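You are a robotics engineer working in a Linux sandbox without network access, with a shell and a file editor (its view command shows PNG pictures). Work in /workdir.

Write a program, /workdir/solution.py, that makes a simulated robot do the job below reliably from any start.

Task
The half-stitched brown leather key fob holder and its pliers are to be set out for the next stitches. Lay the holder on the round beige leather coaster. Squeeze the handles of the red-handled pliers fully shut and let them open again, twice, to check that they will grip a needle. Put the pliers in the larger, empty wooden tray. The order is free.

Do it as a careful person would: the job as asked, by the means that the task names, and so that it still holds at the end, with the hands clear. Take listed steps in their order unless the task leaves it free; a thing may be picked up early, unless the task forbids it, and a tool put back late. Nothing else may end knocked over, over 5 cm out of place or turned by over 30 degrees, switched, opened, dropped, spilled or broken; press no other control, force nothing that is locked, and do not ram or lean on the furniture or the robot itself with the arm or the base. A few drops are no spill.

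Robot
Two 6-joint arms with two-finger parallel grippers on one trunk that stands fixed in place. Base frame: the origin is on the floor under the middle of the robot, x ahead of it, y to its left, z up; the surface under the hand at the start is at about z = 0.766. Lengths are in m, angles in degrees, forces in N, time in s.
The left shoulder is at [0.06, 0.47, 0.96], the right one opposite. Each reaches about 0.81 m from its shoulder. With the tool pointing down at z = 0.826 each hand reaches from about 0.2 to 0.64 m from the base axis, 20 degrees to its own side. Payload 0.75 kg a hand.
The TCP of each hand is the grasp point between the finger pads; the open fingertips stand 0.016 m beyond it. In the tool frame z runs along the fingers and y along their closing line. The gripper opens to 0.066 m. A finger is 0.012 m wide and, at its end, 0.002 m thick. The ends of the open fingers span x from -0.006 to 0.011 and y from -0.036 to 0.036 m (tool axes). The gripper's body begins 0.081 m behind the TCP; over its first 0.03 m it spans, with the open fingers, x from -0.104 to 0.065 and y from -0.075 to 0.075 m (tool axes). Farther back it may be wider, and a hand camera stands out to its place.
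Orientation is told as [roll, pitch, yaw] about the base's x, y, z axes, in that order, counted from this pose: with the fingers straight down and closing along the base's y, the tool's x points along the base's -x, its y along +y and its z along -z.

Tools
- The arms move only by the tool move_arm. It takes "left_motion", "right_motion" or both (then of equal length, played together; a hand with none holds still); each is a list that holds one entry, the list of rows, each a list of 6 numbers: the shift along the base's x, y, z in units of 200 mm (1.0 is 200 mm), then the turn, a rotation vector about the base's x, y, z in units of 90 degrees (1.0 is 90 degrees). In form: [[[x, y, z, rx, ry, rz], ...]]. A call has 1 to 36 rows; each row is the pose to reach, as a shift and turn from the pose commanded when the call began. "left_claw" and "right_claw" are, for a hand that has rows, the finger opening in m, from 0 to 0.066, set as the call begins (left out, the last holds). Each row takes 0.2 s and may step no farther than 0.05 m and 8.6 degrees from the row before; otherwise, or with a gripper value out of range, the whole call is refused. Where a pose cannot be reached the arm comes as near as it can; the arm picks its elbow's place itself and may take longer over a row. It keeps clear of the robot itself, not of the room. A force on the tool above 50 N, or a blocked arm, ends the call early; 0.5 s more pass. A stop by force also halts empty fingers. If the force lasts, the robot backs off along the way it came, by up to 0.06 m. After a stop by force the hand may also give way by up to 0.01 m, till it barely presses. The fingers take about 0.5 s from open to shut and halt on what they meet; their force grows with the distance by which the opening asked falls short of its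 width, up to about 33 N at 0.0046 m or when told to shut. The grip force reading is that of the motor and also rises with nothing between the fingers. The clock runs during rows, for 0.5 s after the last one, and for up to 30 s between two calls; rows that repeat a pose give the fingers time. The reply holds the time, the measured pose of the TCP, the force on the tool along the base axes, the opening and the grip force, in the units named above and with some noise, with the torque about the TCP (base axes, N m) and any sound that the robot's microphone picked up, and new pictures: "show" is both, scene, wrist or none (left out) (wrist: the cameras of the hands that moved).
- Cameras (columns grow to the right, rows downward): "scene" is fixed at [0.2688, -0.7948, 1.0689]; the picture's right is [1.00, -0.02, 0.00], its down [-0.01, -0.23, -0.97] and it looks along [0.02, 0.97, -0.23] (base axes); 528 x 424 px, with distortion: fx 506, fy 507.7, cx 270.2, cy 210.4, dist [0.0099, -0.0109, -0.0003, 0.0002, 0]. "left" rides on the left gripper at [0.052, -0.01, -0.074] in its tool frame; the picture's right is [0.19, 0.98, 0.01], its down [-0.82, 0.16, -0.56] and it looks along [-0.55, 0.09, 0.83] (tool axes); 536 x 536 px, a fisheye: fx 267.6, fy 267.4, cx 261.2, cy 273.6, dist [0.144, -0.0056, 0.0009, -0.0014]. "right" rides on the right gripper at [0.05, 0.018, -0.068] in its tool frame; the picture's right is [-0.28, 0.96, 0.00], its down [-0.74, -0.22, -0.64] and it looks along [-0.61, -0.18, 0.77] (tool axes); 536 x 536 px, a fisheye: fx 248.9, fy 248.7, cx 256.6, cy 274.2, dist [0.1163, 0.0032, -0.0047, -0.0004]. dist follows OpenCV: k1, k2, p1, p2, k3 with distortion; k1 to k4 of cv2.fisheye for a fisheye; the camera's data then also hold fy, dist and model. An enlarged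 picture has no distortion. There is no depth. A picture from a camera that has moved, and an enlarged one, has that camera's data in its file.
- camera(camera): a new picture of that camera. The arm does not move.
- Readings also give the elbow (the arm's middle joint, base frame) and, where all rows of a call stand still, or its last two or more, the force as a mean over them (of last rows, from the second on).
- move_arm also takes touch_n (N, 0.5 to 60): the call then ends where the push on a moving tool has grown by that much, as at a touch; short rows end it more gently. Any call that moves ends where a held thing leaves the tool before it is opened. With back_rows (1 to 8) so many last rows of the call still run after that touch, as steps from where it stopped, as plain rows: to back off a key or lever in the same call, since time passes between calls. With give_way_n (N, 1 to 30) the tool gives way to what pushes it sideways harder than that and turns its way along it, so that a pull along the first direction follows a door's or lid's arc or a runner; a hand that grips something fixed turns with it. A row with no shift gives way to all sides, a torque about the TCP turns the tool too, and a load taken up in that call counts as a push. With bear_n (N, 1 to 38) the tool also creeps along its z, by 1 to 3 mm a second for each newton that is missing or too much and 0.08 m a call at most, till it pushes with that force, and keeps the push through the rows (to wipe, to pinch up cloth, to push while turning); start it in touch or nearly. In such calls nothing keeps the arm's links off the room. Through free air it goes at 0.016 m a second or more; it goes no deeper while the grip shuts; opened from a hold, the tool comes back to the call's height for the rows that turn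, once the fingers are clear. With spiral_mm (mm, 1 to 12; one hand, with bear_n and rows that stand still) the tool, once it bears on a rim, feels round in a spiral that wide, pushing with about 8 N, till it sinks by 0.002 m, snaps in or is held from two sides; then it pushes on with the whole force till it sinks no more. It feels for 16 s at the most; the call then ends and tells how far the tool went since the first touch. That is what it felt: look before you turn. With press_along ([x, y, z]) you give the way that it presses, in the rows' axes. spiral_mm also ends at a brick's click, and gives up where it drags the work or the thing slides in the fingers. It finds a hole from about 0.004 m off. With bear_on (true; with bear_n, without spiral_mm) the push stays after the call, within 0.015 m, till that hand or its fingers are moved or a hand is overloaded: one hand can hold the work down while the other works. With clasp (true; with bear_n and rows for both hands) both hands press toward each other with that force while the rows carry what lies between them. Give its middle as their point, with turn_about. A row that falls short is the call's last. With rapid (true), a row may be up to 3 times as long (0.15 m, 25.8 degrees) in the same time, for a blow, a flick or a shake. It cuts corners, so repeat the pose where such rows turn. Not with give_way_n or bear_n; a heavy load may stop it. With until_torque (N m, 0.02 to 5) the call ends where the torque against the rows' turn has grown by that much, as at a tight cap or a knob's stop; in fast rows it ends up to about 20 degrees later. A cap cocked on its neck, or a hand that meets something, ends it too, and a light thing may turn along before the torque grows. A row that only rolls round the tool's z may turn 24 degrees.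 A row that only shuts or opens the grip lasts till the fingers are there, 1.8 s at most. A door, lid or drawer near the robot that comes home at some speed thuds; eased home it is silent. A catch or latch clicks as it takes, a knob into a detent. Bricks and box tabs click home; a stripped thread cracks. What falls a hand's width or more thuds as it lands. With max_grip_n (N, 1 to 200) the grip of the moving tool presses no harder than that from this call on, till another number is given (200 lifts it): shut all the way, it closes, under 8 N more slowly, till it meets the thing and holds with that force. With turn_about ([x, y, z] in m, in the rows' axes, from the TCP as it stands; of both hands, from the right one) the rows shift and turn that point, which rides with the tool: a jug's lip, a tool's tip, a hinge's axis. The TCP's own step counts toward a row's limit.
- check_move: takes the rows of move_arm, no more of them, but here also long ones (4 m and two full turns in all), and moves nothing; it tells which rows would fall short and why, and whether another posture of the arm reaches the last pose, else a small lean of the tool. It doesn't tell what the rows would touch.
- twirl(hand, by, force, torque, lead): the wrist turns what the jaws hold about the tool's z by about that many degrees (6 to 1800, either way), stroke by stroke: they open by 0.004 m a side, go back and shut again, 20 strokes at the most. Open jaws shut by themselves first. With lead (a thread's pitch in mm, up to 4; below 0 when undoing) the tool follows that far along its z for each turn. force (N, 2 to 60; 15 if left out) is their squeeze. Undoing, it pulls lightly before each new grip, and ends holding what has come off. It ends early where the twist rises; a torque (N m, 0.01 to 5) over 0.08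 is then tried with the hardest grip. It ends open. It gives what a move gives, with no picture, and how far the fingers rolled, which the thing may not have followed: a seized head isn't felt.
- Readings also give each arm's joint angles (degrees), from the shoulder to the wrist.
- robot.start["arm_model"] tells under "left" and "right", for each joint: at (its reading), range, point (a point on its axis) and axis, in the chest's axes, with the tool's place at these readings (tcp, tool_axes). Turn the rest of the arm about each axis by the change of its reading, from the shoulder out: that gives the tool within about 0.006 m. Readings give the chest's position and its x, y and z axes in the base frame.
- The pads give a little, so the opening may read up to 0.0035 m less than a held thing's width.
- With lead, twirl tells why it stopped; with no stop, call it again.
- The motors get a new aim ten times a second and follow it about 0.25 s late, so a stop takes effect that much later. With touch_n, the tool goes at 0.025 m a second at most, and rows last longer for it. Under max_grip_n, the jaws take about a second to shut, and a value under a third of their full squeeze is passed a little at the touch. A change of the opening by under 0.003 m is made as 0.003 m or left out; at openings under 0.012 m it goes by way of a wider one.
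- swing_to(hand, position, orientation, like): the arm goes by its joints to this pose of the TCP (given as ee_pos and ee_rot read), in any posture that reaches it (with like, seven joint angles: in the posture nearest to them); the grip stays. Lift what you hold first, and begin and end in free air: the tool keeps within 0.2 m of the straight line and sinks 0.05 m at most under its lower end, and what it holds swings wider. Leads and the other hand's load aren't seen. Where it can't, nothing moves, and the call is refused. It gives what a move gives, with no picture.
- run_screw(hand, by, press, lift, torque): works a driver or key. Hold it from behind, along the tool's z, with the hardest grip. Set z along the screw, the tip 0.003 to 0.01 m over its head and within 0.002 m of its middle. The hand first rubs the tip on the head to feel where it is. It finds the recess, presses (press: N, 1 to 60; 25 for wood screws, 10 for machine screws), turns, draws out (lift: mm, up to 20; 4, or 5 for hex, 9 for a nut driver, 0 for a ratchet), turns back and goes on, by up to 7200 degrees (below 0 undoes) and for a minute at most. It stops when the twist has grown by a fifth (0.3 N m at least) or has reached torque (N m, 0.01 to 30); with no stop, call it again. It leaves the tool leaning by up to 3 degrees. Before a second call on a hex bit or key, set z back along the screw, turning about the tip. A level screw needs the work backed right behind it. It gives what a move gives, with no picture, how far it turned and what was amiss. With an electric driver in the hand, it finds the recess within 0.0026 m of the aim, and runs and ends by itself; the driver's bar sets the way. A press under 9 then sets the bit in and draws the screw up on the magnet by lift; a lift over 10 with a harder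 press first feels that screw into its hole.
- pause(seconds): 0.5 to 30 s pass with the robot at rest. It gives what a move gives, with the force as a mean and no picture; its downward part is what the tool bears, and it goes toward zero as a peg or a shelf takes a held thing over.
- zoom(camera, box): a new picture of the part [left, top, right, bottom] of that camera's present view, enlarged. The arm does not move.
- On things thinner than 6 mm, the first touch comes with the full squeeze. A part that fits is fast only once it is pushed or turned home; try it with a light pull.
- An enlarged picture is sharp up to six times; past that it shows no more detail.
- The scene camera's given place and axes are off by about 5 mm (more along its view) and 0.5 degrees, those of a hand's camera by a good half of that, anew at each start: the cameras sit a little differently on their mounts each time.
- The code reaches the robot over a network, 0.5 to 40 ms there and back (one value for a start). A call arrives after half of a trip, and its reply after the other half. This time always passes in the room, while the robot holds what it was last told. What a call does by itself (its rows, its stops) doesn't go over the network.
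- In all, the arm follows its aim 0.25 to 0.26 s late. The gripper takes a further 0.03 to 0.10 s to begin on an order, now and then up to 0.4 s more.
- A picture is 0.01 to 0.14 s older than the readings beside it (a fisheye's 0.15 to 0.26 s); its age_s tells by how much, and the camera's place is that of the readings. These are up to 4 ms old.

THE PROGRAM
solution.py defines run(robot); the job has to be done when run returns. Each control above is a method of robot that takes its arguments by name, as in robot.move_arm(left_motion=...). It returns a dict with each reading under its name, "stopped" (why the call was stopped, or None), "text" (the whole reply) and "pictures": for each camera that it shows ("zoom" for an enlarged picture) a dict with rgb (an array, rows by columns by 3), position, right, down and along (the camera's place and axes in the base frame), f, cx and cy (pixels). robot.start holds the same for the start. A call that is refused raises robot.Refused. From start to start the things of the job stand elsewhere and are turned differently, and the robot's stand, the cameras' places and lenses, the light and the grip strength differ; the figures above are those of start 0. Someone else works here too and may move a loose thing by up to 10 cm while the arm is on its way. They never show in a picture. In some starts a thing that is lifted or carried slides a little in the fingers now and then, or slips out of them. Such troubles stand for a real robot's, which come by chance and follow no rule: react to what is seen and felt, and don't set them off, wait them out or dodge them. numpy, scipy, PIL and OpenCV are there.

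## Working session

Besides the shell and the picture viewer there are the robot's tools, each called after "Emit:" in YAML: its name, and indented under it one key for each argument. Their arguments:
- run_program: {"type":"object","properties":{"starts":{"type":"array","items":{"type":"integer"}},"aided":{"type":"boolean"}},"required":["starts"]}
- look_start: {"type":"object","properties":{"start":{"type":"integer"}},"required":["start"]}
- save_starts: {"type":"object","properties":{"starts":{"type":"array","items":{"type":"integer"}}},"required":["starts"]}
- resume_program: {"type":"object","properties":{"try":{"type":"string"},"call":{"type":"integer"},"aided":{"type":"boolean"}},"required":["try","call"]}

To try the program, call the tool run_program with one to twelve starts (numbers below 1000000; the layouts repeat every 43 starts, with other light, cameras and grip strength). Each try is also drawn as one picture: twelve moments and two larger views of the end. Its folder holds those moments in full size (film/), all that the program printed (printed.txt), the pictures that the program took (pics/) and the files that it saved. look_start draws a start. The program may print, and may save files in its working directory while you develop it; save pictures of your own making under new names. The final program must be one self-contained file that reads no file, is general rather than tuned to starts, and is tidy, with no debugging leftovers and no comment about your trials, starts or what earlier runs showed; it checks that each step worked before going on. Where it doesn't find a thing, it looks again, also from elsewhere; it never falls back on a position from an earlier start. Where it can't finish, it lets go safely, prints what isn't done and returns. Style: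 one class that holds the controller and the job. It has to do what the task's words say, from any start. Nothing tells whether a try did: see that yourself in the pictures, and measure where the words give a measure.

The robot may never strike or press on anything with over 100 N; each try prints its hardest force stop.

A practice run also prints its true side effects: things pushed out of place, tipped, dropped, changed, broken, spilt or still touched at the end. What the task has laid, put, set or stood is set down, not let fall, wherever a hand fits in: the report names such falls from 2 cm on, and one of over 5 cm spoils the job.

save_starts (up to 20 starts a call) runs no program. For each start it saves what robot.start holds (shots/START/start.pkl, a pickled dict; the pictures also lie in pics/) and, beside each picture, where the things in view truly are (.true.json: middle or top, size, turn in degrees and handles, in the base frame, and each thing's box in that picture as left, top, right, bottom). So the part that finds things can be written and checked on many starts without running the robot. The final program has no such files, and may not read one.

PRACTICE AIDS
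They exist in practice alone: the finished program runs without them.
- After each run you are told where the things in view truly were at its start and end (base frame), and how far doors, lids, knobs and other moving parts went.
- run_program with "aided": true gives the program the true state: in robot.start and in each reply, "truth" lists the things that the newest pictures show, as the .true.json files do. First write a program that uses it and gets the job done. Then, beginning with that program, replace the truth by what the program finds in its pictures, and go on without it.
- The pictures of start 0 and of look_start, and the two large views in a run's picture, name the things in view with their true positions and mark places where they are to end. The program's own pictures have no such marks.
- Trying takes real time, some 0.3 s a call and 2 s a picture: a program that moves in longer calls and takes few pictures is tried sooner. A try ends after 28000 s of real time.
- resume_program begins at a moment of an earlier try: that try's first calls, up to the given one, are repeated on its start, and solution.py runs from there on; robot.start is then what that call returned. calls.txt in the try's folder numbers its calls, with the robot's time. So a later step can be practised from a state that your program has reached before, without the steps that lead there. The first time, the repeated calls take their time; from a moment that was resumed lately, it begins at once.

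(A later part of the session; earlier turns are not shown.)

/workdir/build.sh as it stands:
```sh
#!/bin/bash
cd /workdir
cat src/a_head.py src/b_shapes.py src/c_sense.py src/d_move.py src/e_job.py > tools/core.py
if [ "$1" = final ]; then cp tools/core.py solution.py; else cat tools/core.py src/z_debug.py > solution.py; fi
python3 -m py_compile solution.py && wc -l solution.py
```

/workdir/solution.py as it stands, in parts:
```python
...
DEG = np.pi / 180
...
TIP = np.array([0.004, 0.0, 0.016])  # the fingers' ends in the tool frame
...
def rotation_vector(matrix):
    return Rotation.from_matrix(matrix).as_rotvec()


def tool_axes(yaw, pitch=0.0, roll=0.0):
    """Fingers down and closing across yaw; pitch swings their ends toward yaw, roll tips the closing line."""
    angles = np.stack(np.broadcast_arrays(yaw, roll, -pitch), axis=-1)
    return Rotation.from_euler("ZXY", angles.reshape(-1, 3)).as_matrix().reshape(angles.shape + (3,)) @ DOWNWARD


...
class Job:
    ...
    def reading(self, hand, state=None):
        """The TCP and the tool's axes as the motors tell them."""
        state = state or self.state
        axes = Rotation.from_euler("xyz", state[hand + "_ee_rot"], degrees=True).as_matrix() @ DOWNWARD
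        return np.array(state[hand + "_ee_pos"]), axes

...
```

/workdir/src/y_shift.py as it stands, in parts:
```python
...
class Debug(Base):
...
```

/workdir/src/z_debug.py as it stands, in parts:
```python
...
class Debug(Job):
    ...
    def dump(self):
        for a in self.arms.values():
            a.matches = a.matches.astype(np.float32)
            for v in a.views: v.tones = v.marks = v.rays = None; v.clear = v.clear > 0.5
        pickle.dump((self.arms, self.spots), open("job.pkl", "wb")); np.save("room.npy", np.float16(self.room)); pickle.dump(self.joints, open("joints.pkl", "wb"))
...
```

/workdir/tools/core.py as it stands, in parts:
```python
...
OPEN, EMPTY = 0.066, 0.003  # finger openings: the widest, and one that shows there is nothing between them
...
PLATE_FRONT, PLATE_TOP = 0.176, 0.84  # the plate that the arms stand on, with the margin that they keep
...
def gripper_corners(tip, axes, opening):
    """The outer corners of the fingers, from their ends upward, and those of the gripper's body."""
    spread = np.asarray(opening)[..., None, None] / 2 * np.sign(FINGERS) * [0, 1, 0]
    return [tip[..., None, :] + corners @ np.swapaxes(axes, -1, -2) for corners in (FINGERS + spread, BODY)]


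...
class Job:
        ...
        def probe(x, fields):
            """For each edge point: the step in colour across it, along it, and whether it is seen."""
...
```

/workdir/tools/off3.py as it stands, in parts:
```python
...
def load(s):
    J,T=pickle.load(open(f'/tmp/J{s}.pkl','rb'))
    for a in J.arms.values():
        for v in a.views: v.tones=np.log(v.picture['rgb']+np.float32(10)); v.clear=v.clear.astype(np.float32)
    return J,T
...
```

View /workdir/view/a.png

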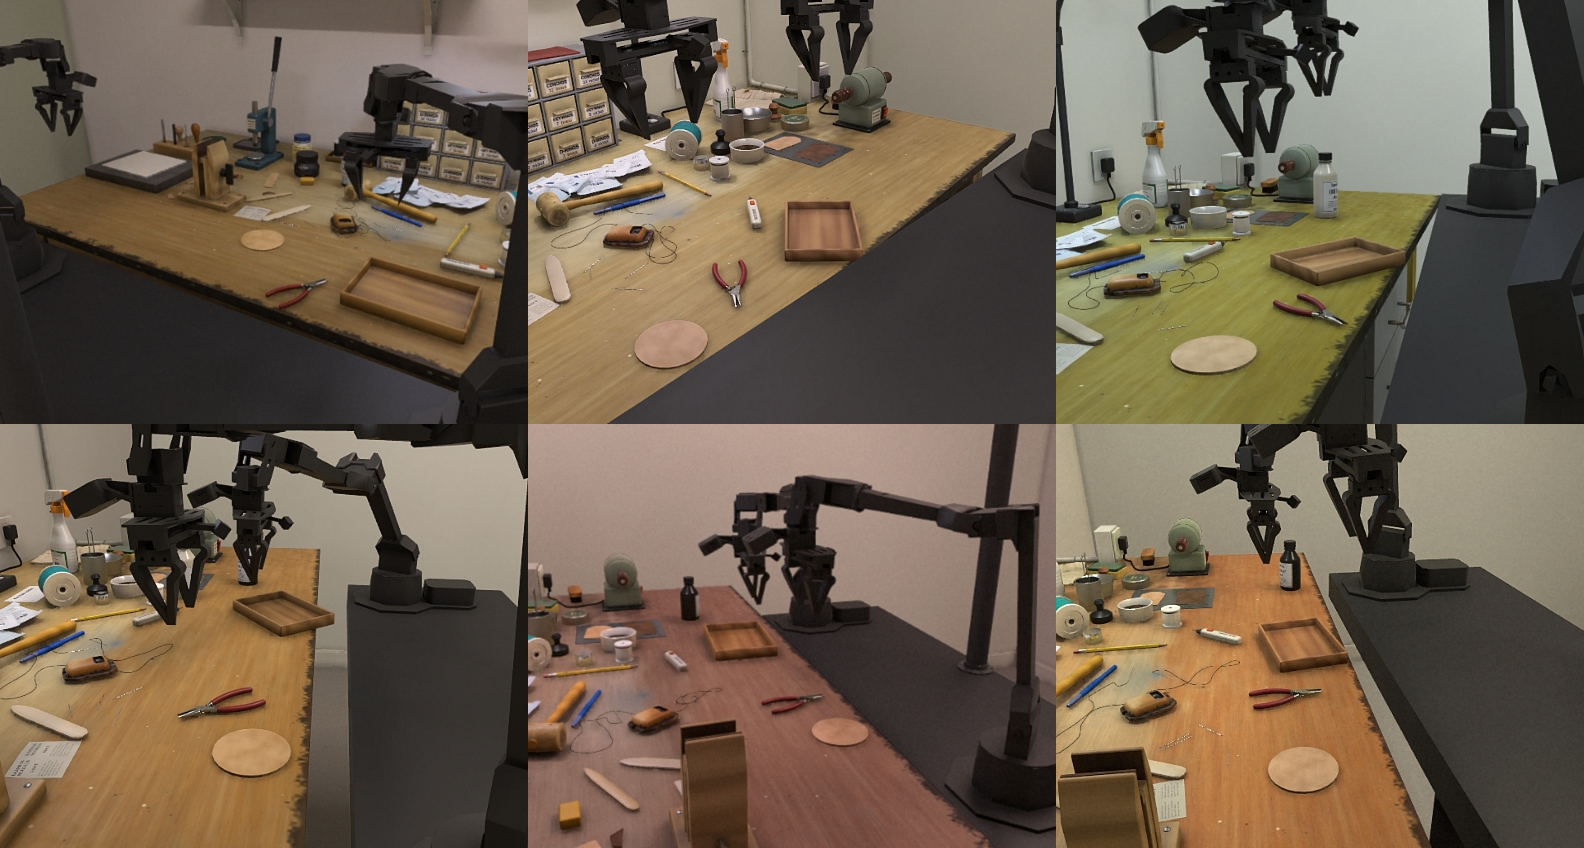

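```bash
cd /workdir && cp -r src src_v2 && cat src/x_exp.py; cat tools/ed.py; python3 - <<'EOF'
import pickle, numpy as np
st=pickle.load(open("shots/25/start.pkl","rb")); p=st["pictures"]["scene"]
P=np.array(p["position"]); R=np.array([p["right"],p["down"],p["along"]]).T
k=424/500
for u,v in [(332,208),(413,146)]:
    r=R@np.array([(u*k-p["cx"])/p["f"],(v*k-p["cy"])/p["f"],1])
    for z in (0.80,0.82): print(z,(P+r*(z-P[2])/r[2]).round(3))
EOF
```

```text
def probe_plate(job):
    out = []
    for hand, y in (("left", 0.007), ("left", 0.15), ("right", -0.01)):
      tcp0, ax0 = job.reading(hand)
      for z in (0.735, 0.76, 0.79):
        for yaw in (-180, -135, -110, -90, -70, -45, 0, 45, 90):
          for pitch, roll in ((0, 0), (-20, 0), (20, 0), (0, -8), (0, 8)):
            if (hand, y) != ("left", 0.007) and (pitch or roll or z != 0.735): continue
            ax = tool_axes(SIDE[hand] * yaw * DEG, pitch * DEG, roll * DEG)
            rv = rotation_vector(ax @ ax0.T); half = rotation_vector(tool_axes(SIDE[hand] * yaw * DEG / 2) @ ax0.T)
            xs = np.arange(0.31, 0.145, -0.005)
            rows = [np.r_[np.array([0.33, y, 0.85]) - tcp0, half]] + [np.r_[np.array([x, y, z]) - ax @ TIP - tcp0, rv] for x in xs]
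            try: r = job.robot.check_move(**{hand + "_motion": [(np.array(rows) / np.repeat([0.2, 90 * DEG], 3)).tolist()]})
            except job.robot.Refused as e: r = {"text": "REFUSED " + str(e)}
            out.append((hand, y, z, yaw, pitch, roll, {k: v for k, v in r.items() if k != "pictures"}))
    pickle.dump(out, open("probe.pkl", "wb"))
def shuttle(job):
    job.survey(list(SHAPES))
    for name, spot in (("holder", FLANGE_EDGES),) * 3 + (("pliers", JOINT),) * 2:
        try:
            plan = job.straddle(name, [(spot, job.in_place)]); hand = plan.hand; arm = job.arms[hand]
            job.take(plan); o = arm.load.origin
            for j in range(7):
                job.carry_to(hand, placed(o, o.xy + [0.0 if name == "pliers" else -0.05 * (j % 2), 0.05 * (j % 2) * (name == "pliers")], o.yaw, 0.0))
                job.photograph(hand)
            job.touch_down(hand, o, arm.load.grasp); job.release(hand)
        except RuntimeError as e:
            job.say("TROUBLE", e); job.let_go()
def run(robot):
    global PEEK
    PEEK = True
    job = Debug(robot); job.squeezes = 2
    try:
        if abs(robot.start["left_ee_pos"][0] - L7) < 0.001: probe_plate(job)
        shuttle(job)
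    except Exception: print(traceback.format_exc()[-700:])
    job.dump()
L7 = 0.3859
def sub(path, old, new):
    s=open(path).read(); assert s.count(old)==1,(path,old,s.count(old)); open(path,'w').write(s.replace(old,new))
def between(path, a, b, new):
    s=open(path).read(); i=s.index(a); j=s.index(b,i) if b else len(s); open(path,'w').write(s[:i]+new+s[j:])
A,B,C,D,E,Z=('/workdir/src/'+n for n in('a_head.py','b_shapes.py','c_sense.py','d_move.py','e_job.py','z_debug.py'))
0.8 [0.098 0.55  0.8  ]
0.82 [0.137 0.571 0.82 ]
0.8 [-0.37   0.538  0.8  ]
0.82 [-0.312  0.56   0.82 ]
```

```bash
cd /workdir && cat > src/x_side.py <<'EOF'
def run(robot):
    job = Debug(robot); hand = "left"
    tcp0, ax0 = job.reading(hand); out = []
    for x in (0.06, -0.1, 0.15, 0.2):
      for z in (0.735, 0.78):
        for yaw in (90, 0, 180, 45):
            ax = tool_axes(yaw * DEG)
            rv = rotation_vector(ax @ ax0.T); half = rotation_vector(tool_axes(yaw * DEG / 2) @ ax0.T)
            ys = np.arange(0.745, 0.58, -0.005)
            rows = [np.r_[np.array([x, 0.8, 0.85]) - tcp0, half]] + [np.r_[np.array([x, y, z]) - ax @ TIP - tcp0, rv] for y in ys]
            try: r = job.robot.check_move(**{hand + "_motion": [(np.array(rows) / np.repeat([0.2, 90 * DEG], 3)).tolist()]})
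            except job.robot.Refused as e: r = {"text": "REFUSED " + str(e)}
            out.append((x, z, yaw, {k: v for k, v in r.items() if k != "pictures"}))
    pickle.dump(out, open("probe.pkl", "wb"))
EOF
./build.sh && cat src/x_side.py >> solution.py
```

```text
1309 solution.py
```

Emit:
run_program:
  starts: [25]
  aided: true

```text
start 25: the program ran to its end; ended at 1 s after 32 calls; force stops 0; side effects: none; picture: runs/024_start25/film.png
truly, at the start (base frame, m): leather key fob holder middle [0.203, 0.994, 0.775], turned -63.0 degrees; leather coaster blank middle [0.06, 0.747, 0.766], turned 125.0 degrees; pliers handle middle [0.23, 0.708, 0.769], turned to 11.0 degrees (shut 11.0, open 0.0); needle-nose pliers middle [0.222, 0.731, 0.768], turned 179.0 degrees; finished work tray middle [0.439, 0.725, 0.776], turned 36.0 degrees; spare harness needle middle [0.078, 0.866, 0.764], turned 33.0 degrees; lid middle [-0.122, 0.797, 0.885], turned -160.0 degrees; saddle tan dye bottle middle [-0.122, 0.797, 0.827], turned -160.0 degrees; clamp screw middle [-0.085, 0.987, 0.845], turned to 0.0 degrees (shut 0.0, open 720.0); opened needle packet middle [-0.013, 0.971, 0.765], its own corners [[-0.046, 0.938, 0.764], [0.022, 0.941, 0.764], [0.02, 1.003, 0.764], [-0.048, 1.001, 0.764]], 100% lying open; bone folder middle [0.064, 1.001, 0.767], turned 60.0 degrees; spare harness needle middle [0.134, 0.979, 0.764], turned -47.0 degrees; car key fob lock button middle [0.216, 0.983, 0.779], slid to -0.0 (shut 0.0, open 0.001); car key fob middle [0.202, 0.996, 0.773], turned -63.0 degrees; waxed thread middle [0.27, 0.921, 0.765]; clamp jaw middle [-0.159, 0.995, 0.846], slid to 0.0 (shut 0.0, open 0.008)
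truly, at the end (base frame, m): leather key fob holder middle [0.203, 0.994, 0.775], turned -63.0 degrees; leather coaster blank middle [0.06, 0.747, 0.766], turned 125.0 degrees; pliers handle middle [0.23, 0.708, 0.769], turned to 11.0 degrees (shut 11.0, open 0.0); needle-nose pliers middle [0.222, 0.731, 0.768], turned 179.0 degrees; finished work tray middle [0.439, 0.725, 0.776], turned 36.0 degrees; spare harness needle middle [0.078, 0.866, 0.764], turned 33.0 degrees; lid middle [-0.122, 0.797, 0.885], turned -160.0 degrees; saddle tan dye bottle middle [-0.122, 0.797, 0.827], turned -160.0 degrees; clamp screw middle [-0.085, 0.987, 0.845], turned to 0.0 degrees (shut 0.0, open 720.0); opened needle packet middle [-0.013, 0.971, 0.765], its own corners [[-0.046, 0.938, 0.764], [0.022, 0.941, 0.764], [0.02, 1.003, 0.764], [-0.048, 1.001, 0.764]], 100% lying open; bone folder middle [0.064, 1.001, 0.767], turned 60.0 degrees; spare harness needle middle [0.134, 0.979, 0.764], turned -47.0 degrees; car key fob lock button middle [0.216, 0.983, 0.779], slid to -0.0 (shut 0.0, open 0.001); car key fob middle [0.202, 0.996, 0.773], turned -63.0 degrees; waxed thread middle [0.27, 0.921, 0.765]; clamp jaw middle [-0.159, 0.995, 0.846], slid to 0.0 (shut 0.0, open 0.008)
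truly, parts that move: pliers handle turns from 11 (shut) to 0 (open) degrees: 11 at the start, 11 to 11 on the way, 11 at the end; clamp screw turns from 0 (shut) to 720 (open) degrees: 0 at the start, 0 to 0 on the way, 0 at the end; car key fob lock button slides from 0 (shut) to 1 (open) mm: -0 at the start, -0 to -0 on the way, -0 at the end; clamp jaw slides from 0 (shut) to 8 (open) mm: 0 at the start, 0 to 0 on the way, 0 at the end
```

```bash
cd /workdir && python3 - <<'EOF'
import pickle, numpy as np, re
o=pickle.load(open("runs/024_start25/probe.pkl","rb"))
print(o[0][3])
ys=np.arange(0.745,0.58,-0.005)
for x,z,yaw,r in o: print(x,z,yaw,r["text"][:130].replace("\n"," | "))
EOF
```

```text
{'stopped': None, 'text': "left hand would fall short: row 20, 21, 22, 23, 24, 25, 26, 27, 28, 29, 30, 31, 32, 33, 34, 35 (row 20: the arm would meet the robot's body; short by 0.005 m and 0.0 degrees; no clear posture reaches the last pose from here)", 'left hand would fall short': "row 20, 21, 22, 23, 24, 25, 26, 27, 28, 29, 30, 31, 32, 33, 34, 35 (row 20: the arm would meet the robot's body; short by 0.005 m and 0.0 degrees; no clear posture reaches the last pose from here)", 'truth': [{'name': 'leather key fob holder', 'centre': [0.203, 0.994, 0.775], 'size': [0.078, 0.058, 0.022], 'yaw': -63.0, 'tilt': 0, 'foot_top_z': [0.764, 0.786]}, {'name': 'leather coaster blank', 'centre': [0.06, 0.747, 0.766], 'size': [0.091, 0.091, 0.003], 'yaw': 125.0, 'tilt': 0, 'foot_top_z': [0.764, 0.767]}, {'name': 'pliers handle', 'centre': [0.23, 0.708, 0.769], 'handles': [[0.247, 0.698, 0.768]], 'moves': 'turns', 'axis': [0.0, 0.0, -1.0], 'pivot': [0.197, 0.725, 0.768], 'now': 11.0, 'shut_open': [11.0, 0.0]}, {'name': 'needle-nose pliers', 'centre': [0.222, 0.731, 0.768], 'size': [0.116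, 0.026, 0.009], 'yaw': 179.0, 'tilt': 0, 'foot_top_z': [0.764, 0.773]}, {'name': 'finished work tray', 'centre': [0.439, 0.725, 0.776], 'size': [0.196, 0.137, 0.025], 'yaw': 36.0, 'tilt': 0, 'foot_top_z': [0.764, 0.789]}, {'name': 'spare harness needle', 'centre': [0.078, 0.866, 0.764], 'size': [0.052, 0.001, 0.001], 'yaw': 33.0, 'tilt': 0, 'foot_top_z': [0.764, 0.765]}, {'name': 'lid', 'centre': [-0.122, 0.797, 0.885], 'size': [0.03, 0.03, 0.016], 'yaw': -160.0, 'tilt': 0, 'foot_top_z': [0.877, 0.893]}, {'name': 'saddle tan dye bottle', 'centre': [-0.122, 0.797, 0.827], 'size': [0.055, 0.055, 0.125], 'yaw': -160.0, 'tilt': 0, 'foot_top_z': [0.764, 0.889]}, {'name': 'clamp screw', 'centre': [-0.085, 0.987, 0.845], 'handles': [[-0.081, 0.987, 0.845]], 'moves': 'turns', 'axis': [-1.0, 0.1, 0.0], 'pivot': [-0.102, 0.989, 0.845], 'now': 0.0, 'shut_open': [0.0, 720.0]}, {'name': 'opened needle packet', 'centre': [-0.013, 0.971, 0.765], 'corners': [[0.02, 1.003, 0.764], [-0.048, 1.001, 0.764], [-0.046, 0.938, 0.764], [0.022, 0.941, 0.764]], 'top_z': 0.766, 'own_corners': [[-0.046, 0.938, 0.764], [0.022, 0.941, 0.764], [0.02, 1.003, 0.764], [-0.048, 1.001, 0.764]], 'lies_open': 1.0}, {'name': 'bone folder', 'centre': [0.064, 1.001, 0.767], 'size': [0.143, 0.022, 0.005], 'yaw': 60.0, 'tilt': 0, 'foot_top_z': [0.764, 0.77]}, {'name': 'spare harness needle', 'centre': [0.134, 0.979, 0.764], 'size': [0.052, 0.001, 0.001], 'yaw': -47.0, 'tilt': 0, 'foot_top_z': [0.764, 0.765]}, {'name': 'car key fob lock button', 'centre': [0.216, 0.983, 0.779], 'handles': [[0.216, 0.983, 0.781]], 'moves': 'slides', 'axis': [0.0, 0.0, -1.0], 'now': -0.0, 'shut_open': [0.0, 0.001]}, {'name': 'car key fob', 'centre': [0.202, 0.996, 0.773], 'size': [0.054, 0.033, 0.014], 'yaw': -63.0, 'tilt': 0, 'foot_top_z':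 [0.766, 0.779]}, {'name': 'waxed thread', 'centre': [0.27, 0.921, 0.765], 'corners': [[0.225, 1.001, 0.767], [0.23, 0.917, 0.764], [0.303, 0.83, 0.764], [0.344, 0.98, 0.765]], 'top_z': 0.77}, {'name': 'clamp jaw', 'centre': [-0.159, 0.995, 0.846], 'moves': 'slides', 'axis': [1.0, -0.1, 0.0], 'now': 0.0, 'shut_open': [0.0, 0.008]}]}
0.06 0.735 90 left hand would fall short: row 20, 21, 22, 23, 24, 25, 26, 27, 28, 29, 30, 31, 32, 33, 34, 35 (row 20: the arm would meet the rob
0.06 0.735 0 left hand would fall short: row 16, 17, 18, 19, 20, 21, 22, 23, 24, 25, 26, 27, 28, 29, 30, 31, 32, 33, 34, 35 (row 16: the arm wo
0.06 0.735 180 left hand would fall short: row 17, 18, 19, 20, 21, 22, 23, 24, 25, 26, 27, 28, 29, 30, 31, 32, 33, 34, 35 (row 17: the arm would 
0.06 0.735 45 left hand would fall short: row 19, 20, 21, 22, 23, 24, 25, 26, 27, 28, 29, 30, 31, 32, 33, 34, 35 (row 19: the arm would meet the
0.06 0.78 90 left hand would fall short: row 26, 27, 28, 29, 30, 31, 32, 33, 34, 35 (row 26: the arm would meet the robot's body; short by 0.00
0.06 0.78 0 left hand would fall short: row 20, 21, 22, 23, 24, 25, 26, 27, 28, 29, 30, 31, 32, 33, 34, 35 (row 20: the arm would meet the rob
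0.06 0.78 180 left hand would fall short: row 21, 22, 23, 24, 25, 26, 27, 28, 29, 30, 31, 32, 33, 34, 35 (row 21: the arm would meet the robot's
0.06 0.78 45 left hand would fall short: row 22, 23, 24, 25, 26, 27, 28, 29, 30, 31, 32, 33, 34, 35 (row 22: the arm would meet the robot's bod
-0.1 0.735 90 left hand would fall short: row 20, 21, 22, 23, 24, 25, 26, 27, 28, 29, 30, 31, 32, 33, 34, 35 (row 20: the arm would meet the rob
-0.1 0.735 0 left hand would fall short: row 16, 17, 18, 19, 20, 21, 22, 23, 24, 25, 26, 27, 28, 29, 30, 31, 32, 33, 34, 35 (row 16: the arm wo
-0.1 0.735 180 left hand would fall short: row 17, 18, 19, 20, 21, 22, 23, 24, 25, 26, 27, 28, 29, 30, 31, 32, 33, 34, 35 (row 17: the arm would 
-0.1 0.735 45 left hand would fall short: row 19, 20, 21, 22, 23, 24, 25, 26, 27, 28, 29, 30, 31, 32, 33, 34, 35 (row 19: the arm would meet the
-0.1 0.78 90 left hand would fall short: row 29, 30, 31, 32, 33, 34, 35 (row 29: the arm would meet the robot's body; short by 0.007 m and 0.0 
-0.1 0.78 0 left hand would fall short: row 20, 21, 22, 23, 24, 25, 26, 27, 28, 29, 30, 31, 32, 33, 34, 35 (row 20: the arm would meet the rob
-0.1 0.78 180 left hand would fall short: row 21, 22, 23, 24, 25, 26, 27, 28, 29, 30, 31, 32, 33, 34, 35 (row 21: the arm would meet the robot's
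-0.1 0.78 45 left hand would fall short: row 22, 23, 24, 25, 26, 27, 28, 29, 30, 31, 32, 33, 34, 35 (row 22: the arm would meet the robot's bod
0.15 0.735 90 left hand would fall short: row 20, 21, 22, 23, 24, 25, 26, 27, 28, 29, 30, 31, 32, 33, 34, 35 (row 20: the arm would meet the rob
0.15 0.735 0 left hand would fall short: row 16, 17, 18, 19, 20, 21, 22, 23, 24, 25, 26, 27, 28, 29, 30, 31, 32, 33, 34, 35 (row 16: the arm wo
0.15 0.735 180 left hand would fall short: row 17, 18, 19, 20, 21, 22, 23, 24, 25, 26, 27, 28, 29, 30, 31, 32, 33, 34, 35 (row 17: the arm would 
0.15 0.735 45 left hand would fall short: row 20, 21, 22, 23, 24, 25, 26, 27, 28, 29, 30, 31, 32, 33, 34, 35 (row 20: the arm would meet the rob
0.15 0.78 90 left hand would fall short: row 29, 30, 31, 32, 33, 34, 35 (row 29: the arm would meet the robot's body; short by 0.007 m and 0.0 
0.15 0.78 0 left hand would fall short: row 20, 21, 22, 23, 24, 25, 26, 27, 28, 29, 30, 31, 32, 33, 34, 35 (row 20: the arm would meet the rob
0.15 0.78 180 left hand would fall short: row 21, 22, 23, 24, 25, 26, 27, 28, 29, 30, 31, 32, 33, 34, 35 (row 21: the arm would meet the robot's
0.15 0.78 45 left hand would fall short: row 22, 23, 24, 25, 26, 27, 28, 29, 30, 31, 32, 33, 34, 35 (row 22: the arm would meet the robot's bod
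0.2 0.735 90 left hand would fall short: row 27, 28, 29, 30, 31, 32, 33, 34, 35 (row 27: the arm would meet the robot's body; short by 0.006 m 
0.2 0.735 0 left hand would fall short: row 20, 21, 22, 23, 24, 25, 26, 27, 28, 29, 30, 31, 32, 33, 34, 35 (row 20: the arm would meet the rob
0.2 0.735 180 left hand would fall short: row 20, 21, 22, 23, 24, 25, 26, 27, 28, 29, 30, 31, 32, 33, 34, 35 (row 20: the arm would meet the rob
0.2 0.735 45 left hand would fall short: row 22, 23, 24, 25, 26, 27, 28, 29, 30, 31, 32, 33, 34, 35 (row 22: the arm would meet the robot's bod
0.2 0.78 90 left hand would fall short: row 29, 30, 31, 32, 33, 34, 35 (row 29: the arm would meet the robot's body; short by 0.007 m and 0.0 
0.2 0.78 0 every row is in reach
0.2 0.78 180 left hand would fall short: row 21, 22, 23, 24, 25, 26, 27, 28, 29, 30, 31, 32, 33, 34, 35 (row 21: the arm would meet the robot's
0.2 0.78 45 left hand would fall short: row 35 (row 35: the arm would meet the robot's body; short by 0.006 m and 0.0 degrees; no clear postur
```

```bash
cd /workdir && PYTHONPATH=tools python3 - <<'EOF'
import pickle, numpy as np, re
from core import *
o=pickle.load(open("runs/024_start25/probe.pkl","rb"))
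ys=np.arange(0.745,0.58,-0.005)
out=[]
for x,z,yaw,r in o:
    m=re.search(r"row (\d+)",r["text"])
    if not m: continue
    y=ys[int(m.group(1))-3]
    c=np.concatenate(gripper_corners(np.array([x,y,z]),tool_axes(yaw*DEG),OPEN))
    c=c[(c[:,2]<PLATE_TOP)&(c[:,0]<PLATE_FRONT)]
    out.append((x,z,yaw,round(float(y),3),round(float(c[:,1].min()),3) if len(c) else None))
print(out)
EOF
```

```text
Traceback (most recent call last):
  File "<stdin>", line 2, in <module>
  File "/workdir/tools/core.py", line 13, in <module>
    import cv2
ModuleNotFoundError: No module named 'cv2'
```

```bash
cd /workdir && echo "PP=$PYTHONPATH" && python3 - <<'EOF'
import sys; sys.path.insert(0,"tools")
import pickle, numpy as np, re
from core import *
o=pickle.load(open("runs/024_start25/probe.pkl","rb"))
ys=np.arange(0.745,0.58,-0.005)
out=[]
for x,z,yaw,r in o:
    m=re.search(r"row (\d+)",r["text"])
    if not m: continue
    y=ys[int(m.group(1))-3]
    c=np.concatenate(gripper_corners(np.array([x,y,z]),tool_axes(yaw*DEG),OPEN))
    c=c[(c[:,2]<PLATE_TOP)&(c[:,0]<PLATE_FRONT)]
    out.append((x,z,yaw,round(float(y),3),round(float(c[:,1].min()),3) if len(c) else None))
print(out)
EOF
```

```text
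[(0.06, 0.735, 90, 0.66, 0.599), (0.06, 0.735, 0, 0.68, 0.605), (0.06, 0.735, 180, 0.675, 0.6), (0.06, 0.735, 45, 0.665, 0.601), (0.06, 0.78, 90, 0.63, 0.614), (0.06, 0.78, 0, 0.66, 0.606), (0.06, 0.78, 180, 0.655, 0.601), (0.06, 0.78, 45, 0.65, 0.6), (-0.1, 0.735, 90, 0.66, 0.599), (-0.1, 0.735, 0, 0.68, 0.605), (-0.1, 0.735, 180, 0.675, 0.6), (-0.1, 0.735, 45, 0.665, 0.601), (-0.1, 0.78, 90, 0.615, 0.599), (-0.1, 0.78, 0, 0.66, 0.606), (-0.1, 0.78, 180, 0.655, 0.601), (-0.1, 0.78, 45, 0.65, 0.6), (0.15, 0.735, 90, 0.66, 0.599), (0.15, 0.735, 0, 0.68, 0.605), (0.15, 0.735, 180, 0.675, 0.6), (0.15, 0.735, 45, 0.66, 0.596), (0.15, 0.78, 90, 0.615, 0.599), (0.15, 0.78, 0, 0.66, 0.606), (0.15, 0.78, 180, 0.655, 0.601), (0.15, 0.78, 45, 0.65, 0.607), (0.2, 0.735, 90, 0.625, 0.564), (0.2, 0.735, 0, 0.66, 0.63), (0.2, 0.735, 180, 0.66, None), (0.2, 0.735, 45, 0.65, 0.628), (0.2, 0.78, 90, 0.615, 0.599), (0.2, 0.78, 180, 0.655, None), (0.2, 0.78, 45, 0.585, 0.607)]
```

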